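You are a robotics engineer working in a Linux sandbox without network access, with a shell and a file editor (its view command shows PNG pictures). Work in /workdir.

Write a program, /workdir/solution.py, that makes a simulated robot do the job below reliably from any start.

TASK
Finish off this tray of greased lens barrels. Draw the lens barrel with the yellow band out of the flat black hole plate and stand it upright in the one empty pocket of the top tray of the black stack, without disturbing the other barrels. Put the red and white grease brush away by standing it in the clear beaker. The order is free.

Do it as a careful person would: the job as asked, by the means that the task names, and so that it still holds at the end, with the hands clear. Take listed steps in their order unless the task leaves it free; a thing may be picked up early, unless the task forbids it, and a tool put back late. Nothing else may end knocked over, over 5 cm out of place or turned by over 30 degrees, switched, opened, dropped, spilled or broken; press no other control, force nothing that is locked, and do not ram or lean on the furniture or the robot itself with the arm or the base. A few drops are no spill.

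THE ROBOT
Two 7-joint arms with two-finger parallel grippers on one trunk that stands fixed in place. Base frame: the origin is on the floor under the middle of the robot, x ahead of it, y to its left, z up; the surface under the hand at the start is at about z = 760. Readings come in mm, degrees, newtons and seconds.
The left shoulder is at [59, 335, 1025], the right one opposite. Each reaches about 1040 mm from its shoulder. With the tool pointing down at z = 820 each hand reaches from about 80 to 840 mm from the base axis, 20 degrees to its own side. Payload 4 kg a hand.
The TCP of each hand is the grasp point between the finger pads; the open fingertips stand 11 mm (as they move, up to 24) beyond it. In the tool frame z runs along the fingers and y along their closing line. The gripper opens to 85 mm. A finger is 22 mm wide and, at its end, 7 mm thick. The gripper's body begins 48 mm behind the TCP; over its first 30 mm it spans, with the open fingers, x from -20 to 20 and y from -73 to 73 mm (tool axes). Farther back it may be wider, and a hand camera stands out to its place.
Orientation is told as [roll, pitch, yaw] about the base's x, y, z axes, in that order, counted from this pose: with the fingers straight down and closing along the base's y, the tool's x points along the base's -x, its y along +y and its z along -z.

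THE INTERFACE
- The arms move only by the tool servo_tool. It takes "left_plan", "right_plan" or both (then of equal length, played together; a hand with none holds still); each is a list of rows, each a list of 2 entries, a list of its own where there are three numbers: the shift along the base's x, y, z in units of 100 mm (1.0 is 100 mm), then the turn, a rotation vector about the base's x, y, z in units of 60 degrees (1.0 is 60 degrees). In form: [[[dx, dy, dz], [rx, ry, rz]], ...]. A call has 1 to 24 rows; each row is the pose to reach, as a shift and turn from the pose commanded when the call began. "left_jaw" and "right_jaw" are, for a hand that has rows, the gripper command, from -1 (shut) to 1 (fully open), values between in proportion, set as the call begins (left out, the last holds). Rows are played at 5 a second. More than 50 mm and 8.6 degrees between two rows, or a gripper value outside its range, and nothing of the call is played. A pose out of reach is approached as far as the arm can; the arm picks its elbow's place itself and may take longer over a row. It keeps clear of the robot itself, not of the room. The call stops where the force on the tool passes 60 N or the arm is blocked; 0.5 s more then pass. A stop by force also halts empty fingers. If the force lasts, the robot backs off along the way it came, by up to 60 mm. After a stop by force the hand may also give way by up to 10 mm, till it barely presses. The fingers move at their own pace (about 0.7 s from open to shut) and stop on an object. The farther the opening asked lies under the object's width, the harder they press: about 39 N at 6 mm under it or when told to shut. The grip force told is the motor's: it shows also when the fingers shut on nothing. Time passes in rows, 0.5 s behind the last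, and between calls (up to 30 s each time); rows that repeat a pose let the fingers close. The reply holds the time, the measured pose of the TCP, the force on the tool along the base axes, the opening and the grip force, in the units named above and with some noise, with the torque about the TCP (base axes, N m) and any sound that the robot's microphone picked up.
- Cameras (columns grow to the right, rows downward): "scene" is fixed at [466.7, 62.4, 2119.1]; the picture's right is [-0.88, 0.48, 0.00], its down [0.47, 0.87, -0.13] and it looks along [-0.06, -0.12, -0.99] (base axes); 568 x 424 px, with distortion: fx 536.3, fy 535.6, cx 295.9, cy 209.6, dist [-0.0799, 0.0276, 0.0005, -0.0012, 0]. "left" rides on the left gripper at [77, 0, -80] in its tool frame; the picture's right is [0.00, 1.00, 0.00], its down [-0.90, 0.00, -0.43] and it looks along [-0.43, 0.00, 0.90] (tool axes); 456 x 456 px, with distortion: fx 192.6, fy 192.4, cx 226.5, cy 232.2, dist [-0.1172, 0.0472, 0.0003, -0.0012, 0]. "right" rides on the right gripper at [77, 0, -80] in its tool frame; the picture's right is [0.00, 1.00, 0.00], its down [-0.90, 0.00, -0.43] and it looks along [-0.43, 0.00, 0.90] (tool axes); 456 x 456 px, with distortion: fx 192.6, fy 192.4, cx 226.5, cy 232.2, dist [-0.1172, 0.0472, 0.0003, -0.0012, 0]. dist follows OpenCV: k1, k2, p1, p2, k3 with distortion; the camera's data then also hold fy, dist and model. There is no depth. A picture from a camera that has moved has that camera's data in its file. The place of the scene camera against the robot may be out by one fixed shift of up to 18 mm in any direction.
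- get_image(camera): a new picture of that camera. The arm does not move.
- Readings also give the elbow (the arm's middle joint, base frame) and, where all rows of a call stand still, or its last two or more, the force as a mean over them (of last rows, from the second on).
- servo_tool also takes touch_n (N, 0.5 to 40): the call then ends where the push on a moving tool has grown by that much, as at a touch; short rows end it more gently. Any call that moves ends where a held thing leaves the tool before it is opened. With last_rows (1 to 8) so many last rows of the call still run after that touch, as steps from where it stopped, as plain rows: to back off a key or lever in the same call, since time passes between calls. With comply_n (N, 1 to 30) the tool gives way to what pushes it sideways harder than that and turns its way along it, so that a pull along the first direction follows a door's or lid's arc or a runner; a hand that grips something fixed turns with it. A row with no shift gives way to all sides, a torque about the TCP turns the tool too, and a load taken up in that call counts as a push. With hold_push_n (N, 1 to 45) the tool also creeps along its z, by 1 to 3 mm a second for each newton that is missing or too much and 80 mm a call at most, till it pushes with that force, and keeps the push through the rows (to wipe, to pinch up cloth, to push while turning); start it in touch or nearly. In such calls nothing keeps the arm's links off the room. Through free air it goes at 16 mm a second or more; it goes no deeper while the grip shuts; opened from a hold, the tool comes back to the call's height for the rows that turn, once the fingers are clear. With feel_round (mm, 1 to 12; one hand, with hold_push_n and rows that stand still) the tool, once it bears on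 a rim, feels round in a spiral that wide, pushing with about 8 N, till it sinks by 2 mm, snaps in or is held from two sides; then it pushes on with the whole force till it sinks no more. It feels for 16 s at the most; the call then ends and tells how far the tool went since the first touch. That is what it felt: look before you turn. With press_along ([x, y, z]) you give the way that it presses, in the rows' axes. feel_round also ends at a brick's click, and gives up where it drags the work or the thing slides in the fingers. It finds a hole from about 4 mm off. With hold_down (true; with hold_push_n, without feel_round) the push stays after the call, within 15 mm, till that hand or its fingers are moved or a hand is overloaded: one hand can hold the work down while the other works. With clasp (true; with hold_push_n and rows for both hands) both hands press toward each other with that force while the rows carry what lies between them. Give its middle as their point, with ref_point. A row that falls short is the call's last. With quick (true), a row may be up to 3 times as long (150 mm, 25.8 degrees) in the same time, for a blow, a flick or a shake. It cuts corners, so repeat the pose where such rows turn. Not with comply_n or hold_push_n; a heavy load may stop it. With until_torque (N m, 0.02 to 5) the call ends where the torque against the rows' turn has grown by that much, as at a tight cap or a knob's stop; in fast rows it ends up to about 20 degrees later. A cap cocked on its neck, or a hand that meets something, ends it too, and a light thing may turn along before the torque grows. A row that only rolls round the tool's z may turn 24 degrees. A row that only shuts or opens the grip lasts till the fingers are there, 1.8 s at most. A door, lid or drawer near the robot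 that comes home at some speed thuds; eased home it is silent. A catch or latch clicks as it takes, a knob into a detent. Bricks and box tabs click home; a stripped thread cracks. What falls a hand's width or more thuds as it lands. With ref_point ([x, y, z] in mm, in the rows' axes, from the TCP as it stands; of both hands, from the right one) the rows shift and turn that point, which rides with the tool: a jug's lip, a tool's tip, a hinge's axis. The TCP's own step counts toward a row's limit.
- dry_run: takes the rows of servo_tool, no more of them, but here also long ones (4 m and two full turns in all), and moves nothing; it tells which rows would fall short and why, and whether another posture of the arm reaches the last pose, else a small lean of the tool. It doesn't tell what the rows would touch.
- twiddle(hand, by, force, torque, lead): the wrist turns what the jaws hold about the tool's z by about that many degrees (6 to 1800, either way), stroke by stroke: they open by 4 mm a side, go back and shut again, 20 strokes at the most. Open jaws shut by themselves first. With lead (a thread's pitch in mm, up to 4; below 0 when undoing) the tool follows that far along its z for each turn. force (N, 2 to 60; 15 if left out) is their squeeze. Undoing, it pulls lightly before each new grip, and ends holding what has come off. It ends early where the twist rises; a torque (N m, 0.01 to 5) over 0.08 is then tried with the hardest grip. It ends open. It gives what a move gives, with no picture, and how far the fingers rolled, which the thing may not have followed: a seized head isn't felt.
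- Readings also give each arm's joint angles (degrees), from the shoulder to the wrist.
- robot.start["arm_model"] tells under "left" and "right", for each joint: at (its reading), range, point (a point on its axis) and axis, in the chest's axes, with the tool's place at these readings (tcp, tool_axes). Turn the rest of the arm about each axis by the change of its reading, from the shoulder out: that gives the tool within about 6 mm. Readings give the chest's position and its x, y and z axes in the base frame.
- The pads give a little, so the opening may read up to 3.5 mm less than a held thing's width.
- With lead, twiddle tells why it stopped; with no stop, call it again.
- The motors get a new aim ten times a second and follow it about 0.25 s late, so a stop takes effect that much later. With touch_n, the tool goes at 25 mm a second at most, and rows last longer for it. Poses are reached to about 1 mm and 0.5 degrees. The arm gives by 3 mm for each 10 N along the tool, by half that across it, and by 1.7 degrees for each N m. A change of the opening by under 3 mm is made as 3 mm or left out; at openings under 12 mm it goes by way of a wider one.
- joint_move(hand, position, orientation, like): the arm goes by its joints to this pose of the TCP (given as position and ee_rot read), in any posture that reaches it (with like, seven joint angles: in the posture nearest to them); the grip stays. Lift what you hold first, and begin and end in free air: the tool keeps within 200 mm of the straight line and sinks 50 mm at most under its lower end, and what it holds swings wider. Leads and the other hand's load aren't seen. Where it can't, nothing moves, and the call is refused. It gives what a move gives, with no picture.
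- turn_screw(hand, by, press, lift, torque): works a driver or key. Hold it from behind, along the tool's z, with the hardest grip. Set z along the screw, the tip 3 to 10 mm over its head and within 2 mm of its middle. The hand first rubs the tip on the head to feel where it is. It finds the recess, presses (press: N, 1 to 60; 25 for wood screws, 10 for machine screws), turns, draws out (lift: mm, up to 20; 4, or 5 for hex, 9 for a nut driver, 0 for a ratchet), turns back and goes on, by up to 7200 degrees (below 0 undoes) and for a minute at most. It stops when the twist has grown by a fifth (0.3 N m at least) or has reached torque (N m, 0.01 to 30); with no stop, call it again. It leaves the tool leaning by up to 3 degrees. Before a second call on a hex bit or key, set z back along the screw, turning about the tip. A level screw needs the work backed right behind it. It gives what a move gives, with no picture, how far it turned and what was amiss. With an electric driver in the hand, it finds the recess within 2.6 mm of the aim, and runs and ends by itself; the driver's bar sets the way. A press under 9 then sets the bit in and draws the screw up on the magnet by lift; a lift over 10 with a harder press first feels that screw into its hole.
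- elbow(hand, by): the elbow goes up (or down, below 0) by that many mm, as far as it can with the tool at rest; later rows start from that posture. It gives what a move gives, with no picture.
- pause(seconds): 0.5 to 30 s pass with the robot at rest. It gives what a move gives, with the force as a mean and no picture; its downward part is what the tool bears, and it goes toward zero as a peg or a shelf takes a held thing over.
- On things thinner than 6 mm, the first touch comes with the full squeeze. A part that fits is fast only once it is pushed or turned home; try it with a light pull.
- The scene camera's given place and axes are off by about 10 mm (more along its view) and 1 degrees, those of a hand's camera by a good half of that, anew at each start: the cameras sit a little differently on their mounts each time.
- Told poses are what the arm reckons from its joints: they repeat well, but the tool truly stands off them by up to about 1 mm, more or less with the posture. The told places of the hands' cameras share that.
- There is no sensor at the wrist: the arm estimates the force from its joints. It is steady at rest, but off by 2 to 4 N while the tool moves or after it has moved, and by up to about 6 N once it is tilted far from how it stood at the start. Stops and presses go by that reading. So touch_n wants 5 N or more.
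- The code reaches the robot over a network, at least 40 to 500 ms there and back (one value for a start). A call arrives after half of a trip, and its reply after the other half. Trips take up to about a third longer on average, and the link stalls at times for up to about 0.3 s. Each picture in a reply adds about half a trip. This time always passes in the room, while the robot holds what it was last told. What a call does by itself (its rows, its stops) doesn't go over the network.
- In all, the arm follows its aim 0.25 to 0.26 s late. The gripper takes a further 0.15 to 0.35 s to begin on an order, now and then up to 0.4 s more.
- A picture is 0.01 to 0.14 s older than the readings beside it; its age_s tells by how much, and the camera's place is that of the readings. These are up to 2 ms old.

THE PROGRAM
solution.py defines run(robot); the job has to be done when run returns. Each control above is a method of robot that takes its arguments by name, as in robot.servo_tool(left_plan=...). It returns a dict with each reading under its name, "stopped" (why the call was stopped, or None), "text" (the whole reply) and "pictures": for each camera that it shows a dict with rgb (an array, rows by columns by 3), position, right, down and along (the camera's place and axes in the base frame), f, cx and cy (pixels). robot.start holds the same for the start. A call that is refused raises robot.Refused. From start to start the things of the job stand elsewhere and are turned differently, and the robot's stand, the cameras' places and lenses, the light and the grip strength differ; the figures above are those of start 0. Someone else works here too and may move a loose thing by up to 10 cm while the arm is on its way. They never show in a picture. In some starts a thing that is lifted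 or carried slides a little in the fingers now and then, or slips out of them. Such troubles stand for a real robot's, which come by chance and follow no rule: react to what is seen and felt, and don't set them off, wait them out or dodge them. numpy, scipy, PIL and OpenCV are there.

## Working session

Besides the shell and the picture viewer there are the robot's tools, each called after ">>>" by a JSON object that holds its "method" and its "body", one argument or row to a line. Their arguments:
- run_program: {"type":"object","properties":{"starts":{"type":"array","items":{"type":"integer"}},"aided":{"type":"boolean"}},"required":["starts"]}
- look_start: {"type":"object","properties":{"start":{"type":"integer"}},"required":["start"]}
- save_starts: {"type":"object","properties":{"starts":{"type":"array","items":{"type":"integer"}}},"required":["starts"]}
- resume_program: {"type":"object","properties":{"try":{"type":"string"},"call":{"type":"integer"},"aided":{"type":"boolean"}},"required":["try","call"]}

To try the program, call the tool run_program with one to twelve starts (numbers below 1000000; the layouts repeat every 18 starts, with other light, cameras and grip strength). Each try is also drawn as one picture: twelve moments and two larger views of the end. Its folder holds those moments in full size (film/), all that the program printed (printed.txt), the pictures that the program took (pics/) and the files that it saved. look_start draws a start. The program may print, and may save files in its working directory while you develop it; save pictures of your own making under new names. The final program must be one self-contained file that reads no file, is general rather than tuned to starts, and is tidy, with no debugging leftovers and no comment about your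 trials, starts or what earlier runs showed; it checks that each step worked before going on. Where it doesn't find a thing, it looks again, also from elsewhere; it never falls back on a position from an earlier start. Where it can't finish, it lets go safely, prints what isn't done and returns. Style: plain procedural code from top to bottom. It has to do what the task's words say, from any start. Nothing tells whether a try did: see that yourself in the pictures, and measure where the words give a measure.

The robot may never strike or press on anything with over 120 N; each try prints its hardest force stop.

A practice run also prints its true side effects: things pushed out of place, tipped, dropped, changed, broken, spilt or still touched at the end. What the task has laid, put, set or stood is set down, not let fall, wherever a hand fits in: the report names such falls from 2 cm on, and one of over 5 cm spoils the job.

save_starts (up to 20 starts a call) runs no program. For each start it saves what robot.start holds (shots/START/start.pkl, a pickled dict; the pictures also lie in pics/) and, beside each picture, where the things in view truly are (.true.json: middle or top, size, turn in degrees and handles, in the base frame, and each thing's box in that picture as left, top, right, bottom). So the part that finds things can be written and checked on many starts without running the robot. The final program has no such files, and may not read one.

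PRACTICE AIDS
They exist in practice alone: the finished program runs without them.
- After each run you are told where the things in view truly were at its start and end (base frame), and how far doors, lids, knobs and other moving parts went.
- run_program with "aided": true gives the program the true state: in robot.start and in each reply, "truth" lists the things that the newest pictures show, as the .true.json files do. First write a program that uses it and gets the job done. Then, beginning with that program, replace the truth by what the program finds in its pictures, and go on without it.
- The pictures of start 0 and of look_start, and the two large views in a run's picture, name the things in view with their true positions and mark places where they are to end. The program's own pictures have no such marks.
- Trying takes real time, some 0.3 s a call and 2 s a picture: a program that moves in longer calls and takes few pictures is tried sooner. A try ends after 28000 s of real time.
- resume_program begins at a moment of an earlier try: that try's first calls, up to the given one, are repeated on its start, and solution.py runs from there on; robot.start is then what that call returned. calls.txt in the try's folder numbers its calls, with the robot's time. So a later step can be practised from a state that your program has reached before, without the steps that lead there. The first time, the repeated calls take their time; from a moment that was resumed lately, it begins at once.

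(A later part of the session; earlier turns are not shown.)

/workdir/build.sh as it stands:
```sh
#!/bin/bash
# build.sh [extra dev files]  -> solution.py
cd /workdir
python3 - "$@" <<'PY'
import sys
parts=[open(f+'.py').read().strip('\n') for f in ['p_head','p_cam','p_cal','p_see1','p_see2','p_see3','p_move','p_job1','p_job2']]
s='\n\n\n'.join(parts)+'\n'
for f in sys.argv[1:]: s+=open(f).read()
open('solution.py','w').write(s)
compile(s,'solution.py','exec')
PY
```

>>> {"method": "run_program", "body": {
  "starts": [3001,3002,3003,3004,3005,3006,3007,3008,3009,3010,3011,3012]
}}

```text
start 3001: the program ran to its end; ended at 172 s after 96 calls; force stops 0; side effects: none; picture: runs/037_start3001/film.png
truly, at the start (base frame, mm): sample lens barrel middle [534.0, -6.0, 790.0], turned -90.0 degrees; front right pocket top [538.0, 117.0, 854.0], turned -77.0 degrees; grease brush middle [484.0, -261.0, 764.0], turned 65.0 degrees; beaker top [800.0, -220.0, 764.0], turned -90.0 degrees; black mesh dust cover middle [512.0, -421.0, 794.0], its own corners [[447.0, -378.0, 762.0], [408.0, -476.0, 763.0], [606.0, -520.0, 765.0], [604.0, -328.0, 762.0]], 65% lying open; folded white wipe middle [457.0, -191.0, 765.0], its own corners [[461.0, -129.0, 761.0], [454.0, -129.0, 762.0], [450.0, -131.0, 763.0], [461.0, -133.0, 764.0]], 28% lying open; lens barrel middle [528.0, 161.0, 872.0], turned -90.0 degrees; lens barrel middle [518.0, 205.0, 872.0], turned -90.0 degrees; grease dish middle [577.0, -236.0, 773.0], turned -90.0 degrees; lens barrel middle [508.0, 249.0, 872.0], turned -90.0 degrees; white wrapping paper middle [597.0, -230.0, 768.0], its own corners [[560.0, -98.0, 788.0], [462.0, -277.0, 760.0], [632.0, -360.0, 772.0], [725.0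, -191.0, 781.0]], 96% lying open; lens barrel middle [583.0, 128.0, 872.0], turned -90.0 degrees; lens barrel middle [573.0, 172.0, 872.0], turned -90.0 degrees; loupe case lid middle [465.0, -517.0, 771.0], turned to -0.0 degrees (shut 0.0, open 100.0); lens barrel middle [563.0, 215.0, 872.0], turned -90.0 degrees; black loupe case middle [466.0, -517.0, 765.0], turned -104.0 degrees
truly, at the end (base frame, mm): sample lens barrel middle [538.0, 117.0, 872.0], turned -90.0 degrees; front right pocket top [538.0, 117.0, 854.0], turned -77.0 degrees; grease brush middle [824.0, -207.0, 855.0], turned 19.0 degrees; beaker top [800.0, -220.0, 764.0], turned -90.0 degrees; lens barrel middle [508.0, 249.0, 872.0], turned -90.0 degrees; lens barrel middle [553.0, 259.0, 872.0], turned -90.0 degrees; lens barrel middle [598.0, 270.0, 872.0], turned -90.0 degrees; lens barrel middle [518.0, 205.0, 872.0], turned -90.0 degrees; lens barrel middle [563.0, 215.0, 872.0], turned -90.0 degrees; black mesh dust cover middle [512.0, -421.0, 794.0], its own corners [[447.0, -378.0, 762.0], [408.0, -476.0, 763.0], [606.0, -520.0, 765.0], [604.0, -328.0, 762.0]], 65% lying open; greased lens barrel middle [642.0, 280.0, 872.0], turned -136.0 degrees; lens barrel middle [608.0, 226.0, 872.0], turned -90.0 degrees; lens barrel middle [528.0, 161.0, 872.0], turned -90.0 degrees; lens barrel middle [573.0, 172.0, 872.0], turned -90.0 degrees; greased lens barrel middle [652.0, 236.0, 872.0], turned -128.0 degrees; greased lens barrel middle [687.0, 290.0, 872.0], turned 155.0 degrees
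truly, parts that move: loupe case lid turns from 0 (shut) to 100 (open) degrees: -0 at the start, -0 to -0 on the way, -0 at the end

start 3002: the program ran to its end; ended at 170 s after 96 calls; force stops 0; side effects: none; picture: runs/037_start3002/film.png
truly, at the start (base frame, mm): sample lens barrel middle [434.0, 94.0, 790.0], turned -90.0 degrees; front right pocket top [438.0, 217.0, 854.0], turned -77.0 degrees; grease brush middle [384.0, -161.0, 764.0], turned 65.0 degrees; beaker top [751.0, -130.0, 764.0], turned -52.0 degrees; lens barrel middle [428.0, 261.0, 872.0], turned -90.0 degrees; lens barrel middle [483.0, 228.0, 872.0], turned -90.0 degrees; lens barrel middle [473.0, 272.0, 872.0], turned -90.0 degrees; lens barrel middle [418.0, 305.0, 872.0], turned -90.0 degrees; lens barrel middle [528.0, 238.0, 872.0], turned -90.0 degrees; lens barrel middle [463.0, 315.0, 872.0], turned -90.0 degrees; lens barrel middle [518.0, 282.0, 872.0], turned -90.0 degrees; lens barrel middle [408.0, 349.0, 872.0], turned -90.0 degrees; lens barrel middle [508.0, 326.0, 872.0], turned -90.0 degrees; lens barrel middle [453.0, 359.0, 872.0], turned -90.0 degrees; top blister tray middle [512.0, 303.0, 862.0], turned -77.0 degrees; greased lens barrel middle [572.0, 248.0, 872.0], turned -137.0 degrees
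truly, at the end (base frame, mm): sample lens barrel middle [438.0, 217.0, 872.0], turned -90.0 degrees; front right pocket top [438.0, 217.0, 854.0], turned -77.0 degrees; grease brush middle [773.0, -114.0, 855.0], turned 27.0 degrees; beaker top [751.0, -130.0, 764.0], turned -52.0 degrees; lens barrel middle [453.0, 359.0, 872.0], turned -90.0 degrees; lens barrel middle [498.0, 370.0, 872.0], turned -90.0 degrees; lens barrel middle [408.0, 349.0, 872.0], turned -90.0 degrees; lens barrel middle [463.0, 315.0, 872.0], turned -90.0 degrees; lens barrel middle [508.0, 326.0, 872.0], turned -90.0 degrees; greased lens barrel middle [542.0, 380.0, 872.0], turned -136.0 degrees; lens barrel middle [418.0, 305.0, 872.0], turned -90.0 degrees; greased lens barrel middle [552.0, 336.0, 872.0], turned -128.0 degrees; lens barrel middle [473.0, 272.0, 872.0], turned -90.0 degrees; top blister tray middle [512.0, 303.0, 862.0], turned -77.0 degrees; lens barrel middle [518.0, 282.0, 872.0], turned -90.0 degrees; greased lens barrel middle [587.0, 390.0, 872.0], turned 155.0 degrees
truly, parts that move: bench scale tare button slides from 0 (shut) to 2 (open) mm: -0 at the start, -0 to -0 on the way, -0 at the end

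start 3003: the program ran to its end; ended at 182 s after 96 calls; force stops 0; side effects: none; picture: runs/037_start3003/film.png
truly, at the start (base frame, mm): sample lens barrel middle [484.0, 44.0, 790.0], turned -90.0 degrees; front right pocket top [488.0, 167.0, 854.0], turned -77.0 degrees; grease brush middle [434.0, -211.0, 764.0], turned 65.0 degrees; beaker top [750.0, -170.0, 764.0], turned -90.0 degrees; lens barrel middle [478.0, 211.0, 872.0], turned -90.0 degrees; lens barrel middle [468.0, 255.0, 872.0], turned -90.0 degrees; lens barrel middle [523.0, 222.0, 872.0], turned -90.0 degrees; lens barrel middle [533.0, 178.0, 872.0], turned -90.0 degrees; lens barrel middle [513.0, 265.0, 872.0], turned -90.0 degrees; lens barrel middle [458.0, 299.0, 872.0], turned -90.0 degrees; lens barrel middle [568.0, 232.0, 872.0], turned -90.0 degrees; lens barrel middle [503.0, 309.0, 872.0], turned -90.0 degrees; lens barrel middle [578.0, 188.0, 872.0], turned -90.0 degrees; lens barrel middle [558.0, 276.0, 872.0], turned -90.0 degrees; top blister tray middle [562.0, 253.0, 862.0], turned -77.0 degrees; lens barrel middle [548.0, 320.0, 872.0], turned -90.0 degrees
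truly, at the end (base frame, mm): sample lens barrel middle [488.0, 168.0, 872.0], turned -90.0 degrees; front right pocket top [488.0, 167.0, 854.0], turned -77.0 degrees; grease brush middle [773.0, -157.0, 854.0], turned 24.0 degrees; beaker top [750.0, -170.0, 764.0], turned -90.0 degrees; lens barrel middle [458.0, 299.0, 872.0], turned -90.0 degrees; lens barrel middle [503.0, 309.0, 872.0], turned -90.0 degrees; lens barrel middle [548.0, 320.0, 872.0], turned -90.0 degrees; lens barrel middle [468.0, 255.0, 872.0], turned -90.0 degrees; lens barrel middle [513.0, 265.0, 872.0], turned -90.0 degrees; greased lens barrel middle [592.0, 330.0, 872.0], turned -136.0 degrees; lens barrel middle [558.0, 276.0, 872.0], turned -90.0 degrees; greased lens barrel middle [602.0, 286.0, 872.0], turned -128.0 degrees; lens barrel middle [478.0, 211.0, 872.0], turned -90.0 degrees; lens barrel middle [523.0, 222.0, 872.0], turned -90.0 degrees; greased lens barrel middle [637.0, 340.0, 872.0], turned 155.0 degrees; top blister tray middle [562.0, 253.0, 862.0], turned -77.0 degrees

start 3004: the program ran to its end; ended at 182 s after 96 calls; force stops 0; side effects: none; picture: runs/037_start3004/film.png
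truly, at the start (base frame, mm): sample lens barrel middle [484.0, 44.0, 790.0], turned -90.0 degrees; front right pocket top [488.0, 167.0, 854.0], turned -77.0 degrees; grease brush middle [434.0, -211.0, 764.0], turned 65.0 degrees; beaker top [763.0, -129.0, 764.0], turned -65.0 degrees; lens barrel middle [478.0, 211.0, 872.0], turned -90.0 degrees; lens barrel middle [533.0, 178.0, 872.0], turned -90.0 degrees; lens barrel middle [468.0, 255.0, 872.0], turned -90.0 degrees; lens barrel middle [523.0, 222.0, 872.0], turned -90.0 degrees; lens barrel middle [513.0, 266.0, 872.0], turned -90.0 degrees; lens barrel middle [578.0, 188.0, 872.0], turned -90.0 degrees; lens barrel middle [458.0, 299.0, 872.0], turned -90.0 degrees; lens barrel middle [568.0, 232.0, 872.0], turned -90.0 degrees; lens barrel middle [503.0, 309.0, 872.0], turned -90.0 degrees; lens barrel middle [558.0, 276.0, 872.0], turned -90.0 degrees; top blister tray middle [562.0, 254.0, 862.0], turned -77.0 degrees; greased lens barrel middle [622.0, 198.0, 872.0], turned -137.0 degrees
truly, at the end (base frame, mm): sample lens barrel middle [488.0, 168.0, 872.0], turned -74.0 degrees; front right pocket top [488.0, 167.0, 854.0], turned -77.0 degrees; grease brush middle [786.0, -116.0, 854.0], turned 27.0 degrees; beaker top [763.0, -129.0, 764.0], turned -65.0 degrees; lens barrel middle [458.0, 299.0, 872.0], turned -90.0 degrees; lens barrel middle [503.0, 309.0, 872.0], turned -90.0 degrees; lens barrel middle [548.0, 320.0, 872.0], turned -90.0 degrees; lens barrel middle [468.0, 255.0, 872.0], turned -90.0 degrees; lens barrel middle [513.0, 265.0, 872.0], turned -90.0 degrees; greased lens barrel middle [592.0, 330.0, 872.0], turned -136.0 degrees; lens barrel middle [558.0, 276.0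, 872.0], turned -90.0 degrees; greased lens barrel middle [602.0, 286.0, 872.0], turned -128.0 degrees; lens barrel middle [478.0, 211.0, 872.0], turned -90.0 degrees; lens barrel middle [523.0, 222.0, 872.0], turned -90.0 degrees; greased lens barrel middle [637.0, 340.0, 872.0], turned 155.0 degrees; top blister tray middle [562.0, 254.0, 862.0], turned -77.0 degrees

start 3005: the program ran to its end; ended at 199 s after 96 calls; force stops 0; side effects: none; picture: runs/037_start3005/film.png
truly, at the start (base frame, mm): sample lens barrel middle [484.0, 94.0, 790.0], turned -90.0 degrees; front right pocket top [488.0, 217.0, 854.0], turned -77.0 degrees; grease brush middle [434.0, -161.0, 764.0], turned 65.0 degrees; beaker top [750.0, -120.0, 764.0], turned -90.0 degrees; lens barrel middle [478.0, 261.0, 872.0], turned -90.0 degrees; lens barrel middle [468.0, 305.0, 872.0], turned -90.0 degrees; lens barrel middle [533.0, 228.0, 872.0], turned -90.0 degrees; lens barrel middle [523.0, 272.0, 872.0], turned -90.0 degrees; lens barrel middle [513.0, 315.0, 872.0], turned -90.0 degrees; lens barrel middle [458.0, 349.0, 872.0], turned -90.0 degrees; lens barrel middle [578.0, 238.0, 872.0], turned -90.0 degrees; lens barrel middle [568.0, 282.0, 872.0], turned -90.0 degrees; lens barrel middle [503.0, 359.0, 872.0], turned -90.0 degrees; lens barrel middle [558.0, 326.0, 872.0], turned -90.0 degrees; top blister tray middle [562.0, 303.0, 862.0], turned -77.0 degrees; lens barrel middle [548.0, 370.0, 872.0], turned -90.0 degrees
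truly, at the end (base frame, mm): sample lens barrel middle [488.0, 217.0, 872.0], turned -75.0 degrees; front right pocket top [488.0, 217.0, 854.0], turned -77.0 degrees; grease brush middle [773.0, -107.0, 854.0], turned 27.0 degrees; beaker top [750.0, -120.0, 764.0], turned -90.0 degrees; lens barrel middle [458.0, 349.0, 872.0], turned -90.0 degrees; lens barrel middle [503.0, 359.0, 872.0], turned -90.0 degrees; lens barrel middle [468.0, 305.0, 872.0], turned -90.0 degrees; lens barrel middle [548.0, 370.0, 872.0], turned -90.0 degrees; lens barrel middle [513.0, 315.0, 872.0], turned -90.0 degrees; lens barrel middle [558.0, 326.0, 872.0], turned -90.0 degrees; lens barrel middle [478.0, 261.0, 872.0], turned -90.0 degrees; greased lens barrel middle [592.0, 380.0, 872.0], turned -136.0 degrees; lens barrel middle [523.0, 272.0, 872.0], turned -90.0 degrees; top blister tray middle [562.0, 303.0, 862.0], turned -77.0 degrees; greased lens barrel middle [602.0, 336.0, 872.0], turned -128.0 degrees; lens barrel middle [568.0, 282.0, 872.0], turned -90.0 degrees

start 3006: the program ran to its end; ended at 175 s after 96 calls; force stops 0; side effects: none; picture: runs/037_start3006/film.png
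truly, at the start (base frame, mm): sample lens barrel middle [434.0, 44.0, 790.0], turned -90.0 degrees; front right pocket top [438.0, 167.0, 854.0], turned -77.0 degrees; grease brush middle [384.0, -211.0, 764.0], turned 65.0 degrees; beaker top [700.0, -170.0, 764.0], turned -90.0 degrees; lens barrel middle [483.0, 178.0, 872.0], turned -90.0 degrees; lens barrel middle [428.0, 211.0, 872.0], turned -90.0 degrees; lens barrel middle [473.0, 222.0, 872.0], turned -90.0 degrees; lens barrel middle [528.0, 188.0, 872.0], turned -90.0 degrees; lens barrel middle [418.0, 255.0, 872.0], turned -90.0 degrees; lens barrel middle [518.0, 232.0, 872.0], turned -90.0 degrees; lens barrel middle [463.0, 266.0, 872.0], turned -90.0 degrees; greased lens barrel middle [572.0, 198.0, 872.0], turned -137.0 degrees; lens barrel middle [508.0, 276.0, 872.0], turned -90.0 degrees; top blister tray middle [512.0, 254.0, 862.0], turned -77.0 degrees; lens barrel middle [408.0, 299.0, 872.0], turned -90.0 degrees; greased lens barrel middle [562.0, 242.0, 872.0], turned -8.0 degrees
truly, at the end (base frame, mm): sample lens barrel middle [438.0, 167.0, 872.0], turned -89.0 degrees; front right pocket top [438.0, 167.0, 854.0], turned -77.0 degrees; grease brush middle [723.0, -156.0, 855.0], turned 23.0 degrees; beaker top [700.0, -170.0, 764.0], turned -90.0 degrees; lens barrel middle [453.0, 309.0, 872.0], turned -90.0 degrees; lens barrel middle [498.0, 320.0, 872.0], turned -90.0 degrees; lens barrel middle [408.0, 299.0, 872.0], turned -90.0 degrees; greased lens barrel middle [542.0, 330.0, 872.0], turned -136.0 degrees; lens barrel middle [463.0, 265.0, 872.0], turned -90.0 degrees; lens barrel middle [508.0, 276.0, 872.0], turned -90.0 degrees; lens barrel middle [418.0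, 255.0, 872.0], turned -90.0 degrees; greased lens barrel middle [587.0, 340.0, 872.0], turned 155.0 degrees; greased lens barrel middle [552.0, 286.0, 872.0], turned -128.0 degrees; top blister tray middle [512.0, 254.0, 862.0], turned -77.0 degrees; greased lens barrel middle [597.0, 296.0, 872.0], turned -67.0 degrees; lens barrel middle [473.0, 222.0, 872.0], turned -90.0 degrees

start 3007: the program ran to its end; ended at 179 s after 96 calls; force stops 0; side effects: none; picture: runs/037_start3007/film.png
truly, at the start (base frame, mm): sample lens barrel middle [484.0, 44.0, 790.0], turned -90.0 degrees; front right pocket top [488.0, 167.0, 854.0], turned -77.0 degrees; grease brush middle [434.0, -211.0, 764.0], turned 65.0 degrees; beaker top [750.0, -170.0, 764.0], turned -90.0 degrees; lens barrel middle [478.0, 211.0, 872.0], turned -90.0 degrees; lens barrel middle [533.0, 178.0, 872.0], turned -90.0 degrees; lens barrel middle [468.0, 255.0, 872.0], turned -90.0 degrees; lens barrel middle [523.0, 222.0, 872.0], turned -90.0 degrees; lens barrel middle [513.0, 265.0, 872.0], turned -90.0 degrees; lens barrel middle [458.0, 299.0, 872.0], turned -90.0 degrees; lens barrel middle [578.0, 188.0, 872.0], turned -90.0 degrees; lens barrel middle [568.0, 232.0, 872.0], turned -90.0 degrees; lens barrel middle [503.0, 309.0, 872.0], turned -90.0 degrees; lens barrel middle [558.0, 276.0, 872.0], turned -90.0 degrees; top blister tray middle [562.0, 253.0, 862.0], turned -77.0 degrees; greased lens barrel middle [622.0, 198.0, 872.0], turned -137.0 degrees
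truly, at the end (base frame, mm): sample lens barrel middle [488.0, 168.0, 872.0], turned -90.0 degrees; front right pocket top [488.0, 167.0, 854.0], turned -77.0 degrees; grease brush middle [773.0, -157.0, 855.0], turned 24.0 degrees; beaker top [750.0, -170.0, 764.0], turned -90.0 degrees; lens barrel middle [458.0, 299.0, 872.0], turned -90.0 degrees; lens barrel middle [503.0, 309.0, 872.0], turned -90.0 degrees; lens barrel middle [548.0, 320.0, 872.0], turned -90.0 degrees; lens barrel middle [468.0, 255.0, 872.0], turned -90.0 degrees; lens barrel middle [513.0, 265.0, 872.0], turned -90.0 degrees; greased lens barrel middle [592.0, 330.0, 872.0], turned -136.0 degrees; lens barrel middle [558.0, 276.0, 872.0], turned -90.0 degrees; greased lens barrel middle [602.0, 286.0, 872.0], turned -128.0 degrees; lens barrel middle [478.0, 211.0, 872.0], turned -90.0 degrees; lens barrel middle [523.0, 222.0, 872.0], turned -90.0 degrees; greased lens barrel middle [637.0, 340.0, 872.0], turned 154.0 degrees; top blister tray middle [562.0, 253.0, 862.0], turned -77.0 degrees

start 3008: the program ran to its end; ended at 190 s after 96 calls; force stops 0; side effects: none; picture: runs/037_start3008/film.png
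truly, at the start (base frame, mm): sample lens barrel middle [484.0, -56.0, 790.0], turned -90.0 degrees; front right pocket top [488.0, 67.0, 854.0], turned -77.0 degrees; grease brush middle [434.0, -311.0, 764.0], turned 65.0 degrees; beaker top [750.0, -270.0, 764.0], turned -90.0 degrees; lens barrel middle [478.0, 111.0, 872.0], turned -90.0 degrees; lens barrel middle [533.0, 78.0, 872.0], turned -90.0 degrees; lens barrel middle [523.0, 122.0, 872.0], turned -90.0 degrees; folded white wipe middle [407.0, -241.0, 765.0], its own corners [[411.0, -179.0, 761.0], [404.0, -179.0, 762.0], [400.0, -181.0, 763.0], [411.0, -183.0, 764.0]], 28% lying open; grease dish middle [527.0, -286.0, 773.0], turned -90.0 degrees; black mesh dust cover middle [462.0, -471.0, 794.0], its own corners [[397.0, -428.0, 762.0], [358.0, -526.0, 763.0], [556.0, -570.0, 765.0], [554.0, -378.0, 762.0]], 65% lying open; lens barrel middle [468.0, 155.0, 872.0], turned -90.0 degrees; lens barrel middle [578.0, 88.0, 872.0], turned -90.0 degrees; white wrapping paper middle [547.0, -280.0, 768.0], its own corners [[510.0, -148.0, 788.0], [412.0, -327.0, 760.0], [582.0, -410.0, 772.0], [675.0, -241.0, 781.0]], 96% lying open; lens barrel middle [513.0, 165.0, 872.0], turned -90.0 degrees; lens barrel middle [568.0, 132.0, 872.0], turned -90.0 degrees; lens barrel middle [458.0, 199.0, 872.0], turned -90.0 degrees
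truly, at the end (base frame, mm): sample lens barrel middle [488.0, 67.0, 872.0], turned -74.0 degrees; front right pocket top [488.0, 67.0, 854.0], turned -77.0 degrees; grease brush middle [773.0, -257.0, 855.0], turned 15.0 degrees; beaker top [750.0, -270.0, 764.0], turned -90.0 degrees; lens barrel middle [503.0, 209.0, 872.0], turned -90.0 degrees; lens barrel middle [458.0, 199.0, 872.0], turned -90.0 degrees; lens barrel middle [548.0, 220.0, 872.0], turned -90.0 degrees; black mesh dust cover middle [462.0, -471.0, 794.0], its own corners [[397.0, -428.0, 762.0], [358.0, -526.0, 763.0], [556.0, -570.0, 765.0], [554.0, -378.0, 762.0]], 65% lying open; greased lens barrel middle [592.0, 230.0, 872.0], turned -136.0 degrees; lens barrel middle [513.0, 165.0, 872.0], turned -90.0 degrees; lens barrel middle [468.0, 155.0, 872.0], turned -90.0 degrees; greased lens barrel middle [637.0, 240.0, 872.0], turned 154.0 degrees; lens barrel middle [558.0, 176.0, 872.0], turned -90.0 degrees; greased lens barrel middle [602.0, 186.0, 872.0], turned -128.0 degrees; grease dish middle [527.0, -286.0, 773.0], turned -90.0 degrees; top blister tray middle [562.0, 153.0, 862.0], turned -77.0 degrees
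truly, parts that move: loupe case lid turns from 0 (shut) to 100 (open) degrees: -0 at the start, -0 to -0 on the way, -0 at the end

start 3009: the program ran to its end; ended at 172 s after 96 calls; force stops 0; side effects: none; picture: runs/037_start3009/film.png
truly, at the start (base frame, mm): sample lens barrel middle [484.0, 44.0, 790.0], turned -90.0 degrees; front right pocket top [488.0, 167.0, 854.0], turned -77.0 degrees; grease brush middle [434.0, -211.0, 764.0], turned 65.0 degrees; beaker top [803.0, -165.0, 764.0], turned 170.0 degrees; lens barrel middle [478.0, 211.0, 872.0], turned -90.0 degrees; lens barrel middle [533.0, 178.0, 872.0], turned -90.0 degrees; lens barrel middle [523.0, 222.0, 872.0], turned -90.0 degrees; lens barrel middle [468.0, 255.0, 872.0], turned -90.0 degrees; lens barrel middle [578.0, 188.0, 872.0], turned -90.0 degrees; lens barrel middle [513.0, 266.0, 872.0], turned -90.0 degrees; lens barrel middle [568.0, 232.0, 872.0], turned -90.0 degrees; lens barrel middle [458.0, 299.0, 872.0], turned -90.0 degrees; top blister tray middle [562.0, 254.0, 862.0], turned -77.0 degrees; lens barrel middle [558.0, 276.0, 872.0], turned -90.0 degrees; greased lens barrel middle [622.0, 198.0, 872.0], turned -137.0 degrees; lens barrel middle [503.0, 309.0, 872.0], turned -90.0 degrees
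truly, at the end (base frame, mm): sample lens barrel middle [488.0, 167.0, 872.0], turned -75.0 degrees; front right pocket top [488.0, 167.0, 854.0], turned -77.0 degrees; grease brush middle [828.0, -156.0, 854.0], turned 21.0 degrees; beaker top [803.0, -165.0, 764.0], turned 170.0 degrees; lens barrel middle [458.0, 299.0, 872.0], turned -90.0 degrees; lens barrel middle [503.0, 309.0, 872.0], turned -90.0 degrees; lens barrel middle [548.0, 320.0, 872.0], turned -90.0 degrees; lens barrel middle [468.0, 255.0, 872.0], turned -90.0 degrees; lens barrel middle [513.0, 265.0, 872.0], turned -90.0 degrees; greased lens barrel middle [592.0, 330.0, 872.0], turned -136.0 degrees; lens barrel middle [558.0, 276.0, 872.0], turned -90.0 degrees; greased lens barrel middle [602.0, 286.0, 872.0], turned -128.0 degrees; lens barrel middle [478.0, 211.0, 872.0], turned -90.0 degrees; lens barrel middle [523.0, 222.0, 872.0], turned -90.0 degrees; greased lens barrel middle [637.0, 340.0, 872.0], turned 155.0 degrees; top blister tray middle [562.0, 254.0, 862.0], turned -77.0 degrees
truly, parts that move: bench scale tare button slides from 0 (shut) to 2 (open) mm: -0 at the start, -0 to -0 on the way, -0 at the end

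start 3010: the program ran to its end; ended at 181 s after 96 calls; force stops 0; side effects: none; picture: runs/037_start3010/film.png
truly, at the start (base frame, mm): sample lens barrel middle [534.0, 44.0, 790.0], turned -90.0 degrees; front right pocket top [538.0, 167.0, 854.0], turned -77.0 degrees; grease brush middle [484.0, -211.0, 764.0], turned 65.0 degrees; beaker top [801.0, -131.0, 764.0], turned 103.0 degrees; lens barrel middle [528.0, 211.0, 872.0], turned -90.0 degrees; lens barrel middle [518.0, 255.0, 872.0], turned -90.0 degrees; lens barrel middle [508.0, 299.0, 872.0], turned -90.0 degrees; lens barrel middle [583.0, 178.0, 872.0], turned -90.0 degrees; lens barrel middle [573.0, 222.0, 872.0], turned -90.0 degrees; lens barrel middle [563.0, 265.0, 872.0], turned -90.0 degrees; lens barrel middle [553.0, 309.0, 872.0], turned -90.0 degrees; lens barrel middle [484.0, 78.0, 790.0], turned -150.0 degrees; lens barrel middle [628.0, 188.0, 872.0], turned -90.0 degrees; lens barrel middle [618.0, 232.0, 872.0], turned -90.0 degrees; lens barrel middle [608.0, 276.0, 872.0], turned -90.0 degrees; folded white wipe middle [457.0, -141.0, 765.0], its own corners [[461.0, -79.0, 761.0], [454.0, -79.0, 762.0], [450.0, -81.0, 763.0], [461.0, -83.0, 764.0]], 28% lying open
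truly, at the end (base frame, mm): sample lens barrel middle [538.0, 168.0, 872.0], turned -83.0 degrees; front right pocket top [538.0, 167.0, 854.0], turned -77.0 degrees; grease brush middle [822.0, -116.0, 855.0], turned 26.0 degrees; beaker top [801.0, -131.0, 764.0], turned 103.0 degrees; lens barrel middle [508.0, 299.0, 872.0], turned -90.0 degrees; lens barrel middle [553.0, 309.0, 872.0], turned -90.0 degrees; lens barrel middle [518.0, 255.0, 872.0], turned -90.0 degrees; lens barrel middle [598.0, 320.0, 872.0], turned -90.0 degrees; lens barrel middle [563.0, 265.0, 872.0], turned -90.0 degrees; lens barrel middle [608.0, 276.0, 872.0], turned -90.0 degrees; greased lens barrel middle [642.0, 330.0, 872.0], turned -136.0 degrees; lens barrel middle [528.0, 211.0, 872.0], turned -90.0 degrees; black mesh dust cover middle [512.0, -371.0, 794.0], its own corners [[447.0, -328.0, 762.0], [408.0, -426.0, 763.0], [606.0, -470.0, 765.0], [604.0, -278.0, 762.0]], 65% lying open; lens barrel middle [573.0, 222.0, 872.0], turned -90.0 degrees; clear tray cover middle [519.0, -609.0, 858.0], turned -100.0 degrees; top blister tray middle [612.0, 253.0, 862.0], turned -77.0 degrees
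truly, parts that move: loupe case lid turns from 0 (shut) to 100 (open) degrees: -0 at the start, -0 to -0 on the way, -0 at the end

start 3011: the program ran to its end; ended at 173 s after 97 calls; force stops 0; side effects: none; picture: runs/037_start3011/film.png
truly, at the start (base frame, mm): sample lens barrel middle [584.0, 94.0, 790.0], turned -90.0 degrees; front right pocket top [588.0, 217.0, 854.0], turned -77.0 degrees; grease brush middle [534.0, -161.0, 764.0], turned 65.0 degrees; beaker top [850.0, -120.0, 764.0], turned -90.0 degrees; lens barrel middle [578.0, 261.0, 872.0], turned -90.0 degrees; lens barrel middle [568.0, 305.0, 872.0], turned -90.0 degrees; lens barrel middle [633.0, 228.0, 872.0], turned -90.0 degrees; lens barrel middle [623.0, 272.0, 872.0], turned -90.0 degrees; lens barrel middle [558.0, 349.0, 872.0], turned -90.0 degrees; lens barrel middle [534.0, 128.0, 790.0], turned -150.0 degrees; lens barrel middle [613.0, 316.0, 872.0], turned -90.0 degrees; lens barrel middle [678.0, 238.0, 872.0], turned -90.0 degrees; lens barrel middle [668.0, 282.0, 872.0], turned -90.0 degrees; lens barrel middle [603.0, 359.0, 872.0], turned -90.0 degrees; top blister tray middle [662.0, 304.0, 862.0], turned -77.0 degrees; lens barrel middle [658.0, 326.0, 872.0], turned -90.0 degrees
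truly, at the end (base frame, mm): sample lens barrel middle [587.0, 218.0, 872.0], turned -75.0 degrees; front right pocket top [588.0, 217.0, 854.0], turned -77.0 degrees; grease brush middle [873.0, -106.0, 854.0], turned 28.0 degrees; beaker top [850.0, -120.0, 764.0], turned -90.0 degrees; lens barrel middle [558.0, 349.0, 872.0], turned -90.0 degrees; lens barrel middle [568.0, 305.0, 872.0], turned -90.0 degrees; lens barrel middle [603.0, 359.0, 872.0], turned -90.0 degrees; lens barrel middle [613.0, 315.0, 872.0], turned -90.0 degrees; lens barrel middle [578.0, 261.0, 872.0], turned -90.0 degrees; lens barrel middle [648.0, 370.0, 872.0], turned -90.0 degrees; clear tray cover middle [569.0, -559.0, 858.0], turned -100.0 degrees; lens barrel middle [623.0, 272.0, 872.0], turned -90.0 degrees; clear tray cover middle [569.0, -559.0, 850.0], turned -100.0 degrees; lens barrel middle [658.0, 326.0, 872.0], turned -90.0 degrees; clear tray cover middle [569.0, -559.0, 841.0], turned -100.0 degrees; clear tray cover middle [569.0, -558.0, 833.0], turned -100.0 degrees
truly, parts that move: loupe case lid turns from 0 (shut) to 100 (open) degrees: -0 at the start, -0 to -0 on the way, -0 at the end

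start 3012: the program ran to its end; ended at 175 s after 96 calls; force stops 0; side effects: none; picture: runs/037_start3012/film.png
truly, at the start (base frame, mm): sample lens barrel middle [484.0, 44.0, 790.0], turned -90.0 degrees; front right pocket top [488.0, 167.0, 854.0], turned -77.0 degrees; grease brush middle [434.0, -211.0, 764.0], turned 65.0 degrees; beaker top [795.0, -164.0, 764.0], turned 173.0 degrees; lens barrel middle [478.0, 211.0, 872.0], turned -90.0 degrees; lens barrel middle [468.0, 255.0, 872.0], turned -90.0 degrees; lens barrel middle [533.0, 178.0, 872.0], turned -90.0 degrees; lens barrel middle [523.0, 222.0, 872.0], turned -90.0 degrees; lens barrel middle [513.0, 265.0, 872.0], turned -90.0 degrees; lens barrel middle [458.0, 299.0, 872.0], turned -90.0 degrees; lens barrel middle [578.0, 188.0, 872.0], turned -90.0 degrees; lens barrel middle [568.0, 232.0, 872.0], turned -90.0 degrees; lens barrel middle [503.0, 309.0, 872.0], turned -90.0 degrees; lens barrel middle [558.0, 276.0, 872.0], turned -90.0 degrees; top blister tray middle [562.0, 253.0, 862.0], turned -77.0 degrees; greased lens barrel middle [622.0, 198.0, 872.0], turned -137.0 degrees
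truly, at the end (base frame, mm): sample lens barrel middle [487.0, 168.0, 872.0], turned -91.0 degrees; front right pocket top [488.0, 167.0, 854.0], turned -77.0 degrees; grease brush middle [819.0, -153.0, 854.0], turned 23.0 degrees; beaker top [795.0, -164.0, 764.0], turned 173.0 degrees; lens barrel middle [458.0, 299.0, 872.0], turned -90.0 degrees; lens barrel middle [503.0, 309.0, 872.0], turned -90.0 degrees; lens barrel middle [548.0, 320.0, 872.0], turned -90.0 degrees; lens barrel middle [468.0, 255.0, 872.0], turned -90.0 degrees; lens barrel middle [513.0, 265.0, 872.0], turned -90.0 degrees; greased lens barrel middle [592.0, 330.0, 872.0], turned -136.0 degrees; lens barrel middle [558.0, 276.0, 872.0], turned -90.0 degrees; greased lens barrel middle [602.0, 286.0, 872.0], turned -128.0 degrees; lens barrel middle [478.0, 211.0, 872.0], turned -90.0 degrees; lens barrel middle [523.0, 222.0, 872.0], turned -90.0 degrees; greased lens barrel middle [637.0, 340.0, 872.0], turned 155.0 degrees; top blister tray middle [562.0, 253.0, 862.0], turned -77.0 degrees
truly, parts that move: bench scale tare button slides from 0 (shut) to 2 (open) mm: -0 at the start, -0 to -0 on the way, -0 at the end
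```

```bash
cd /workdir && mkdir -p old/v037 && cp p_*.py solution.py old/v037/; cat runs/037_*/printed.txt | head; ls runs/037_start3011
```

```text
calls.txt
film
film.png
pics
printed.txt
solution.py
```

View /workdir/runs/037_start3011/film.png

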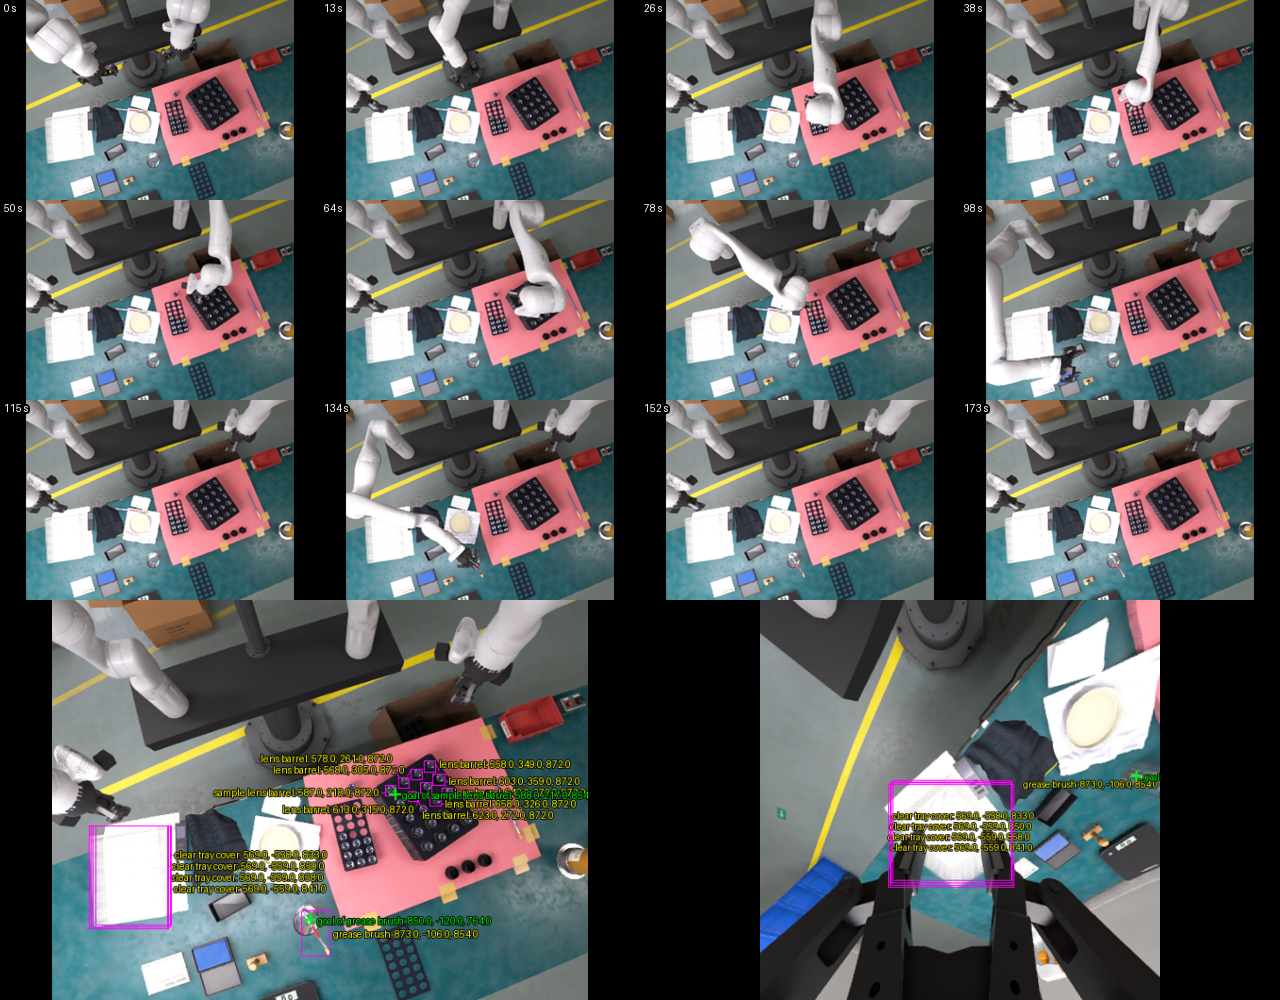

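```bash
cd /workdir && ./build.sh devwrap.py
```

```text
(no output)
```

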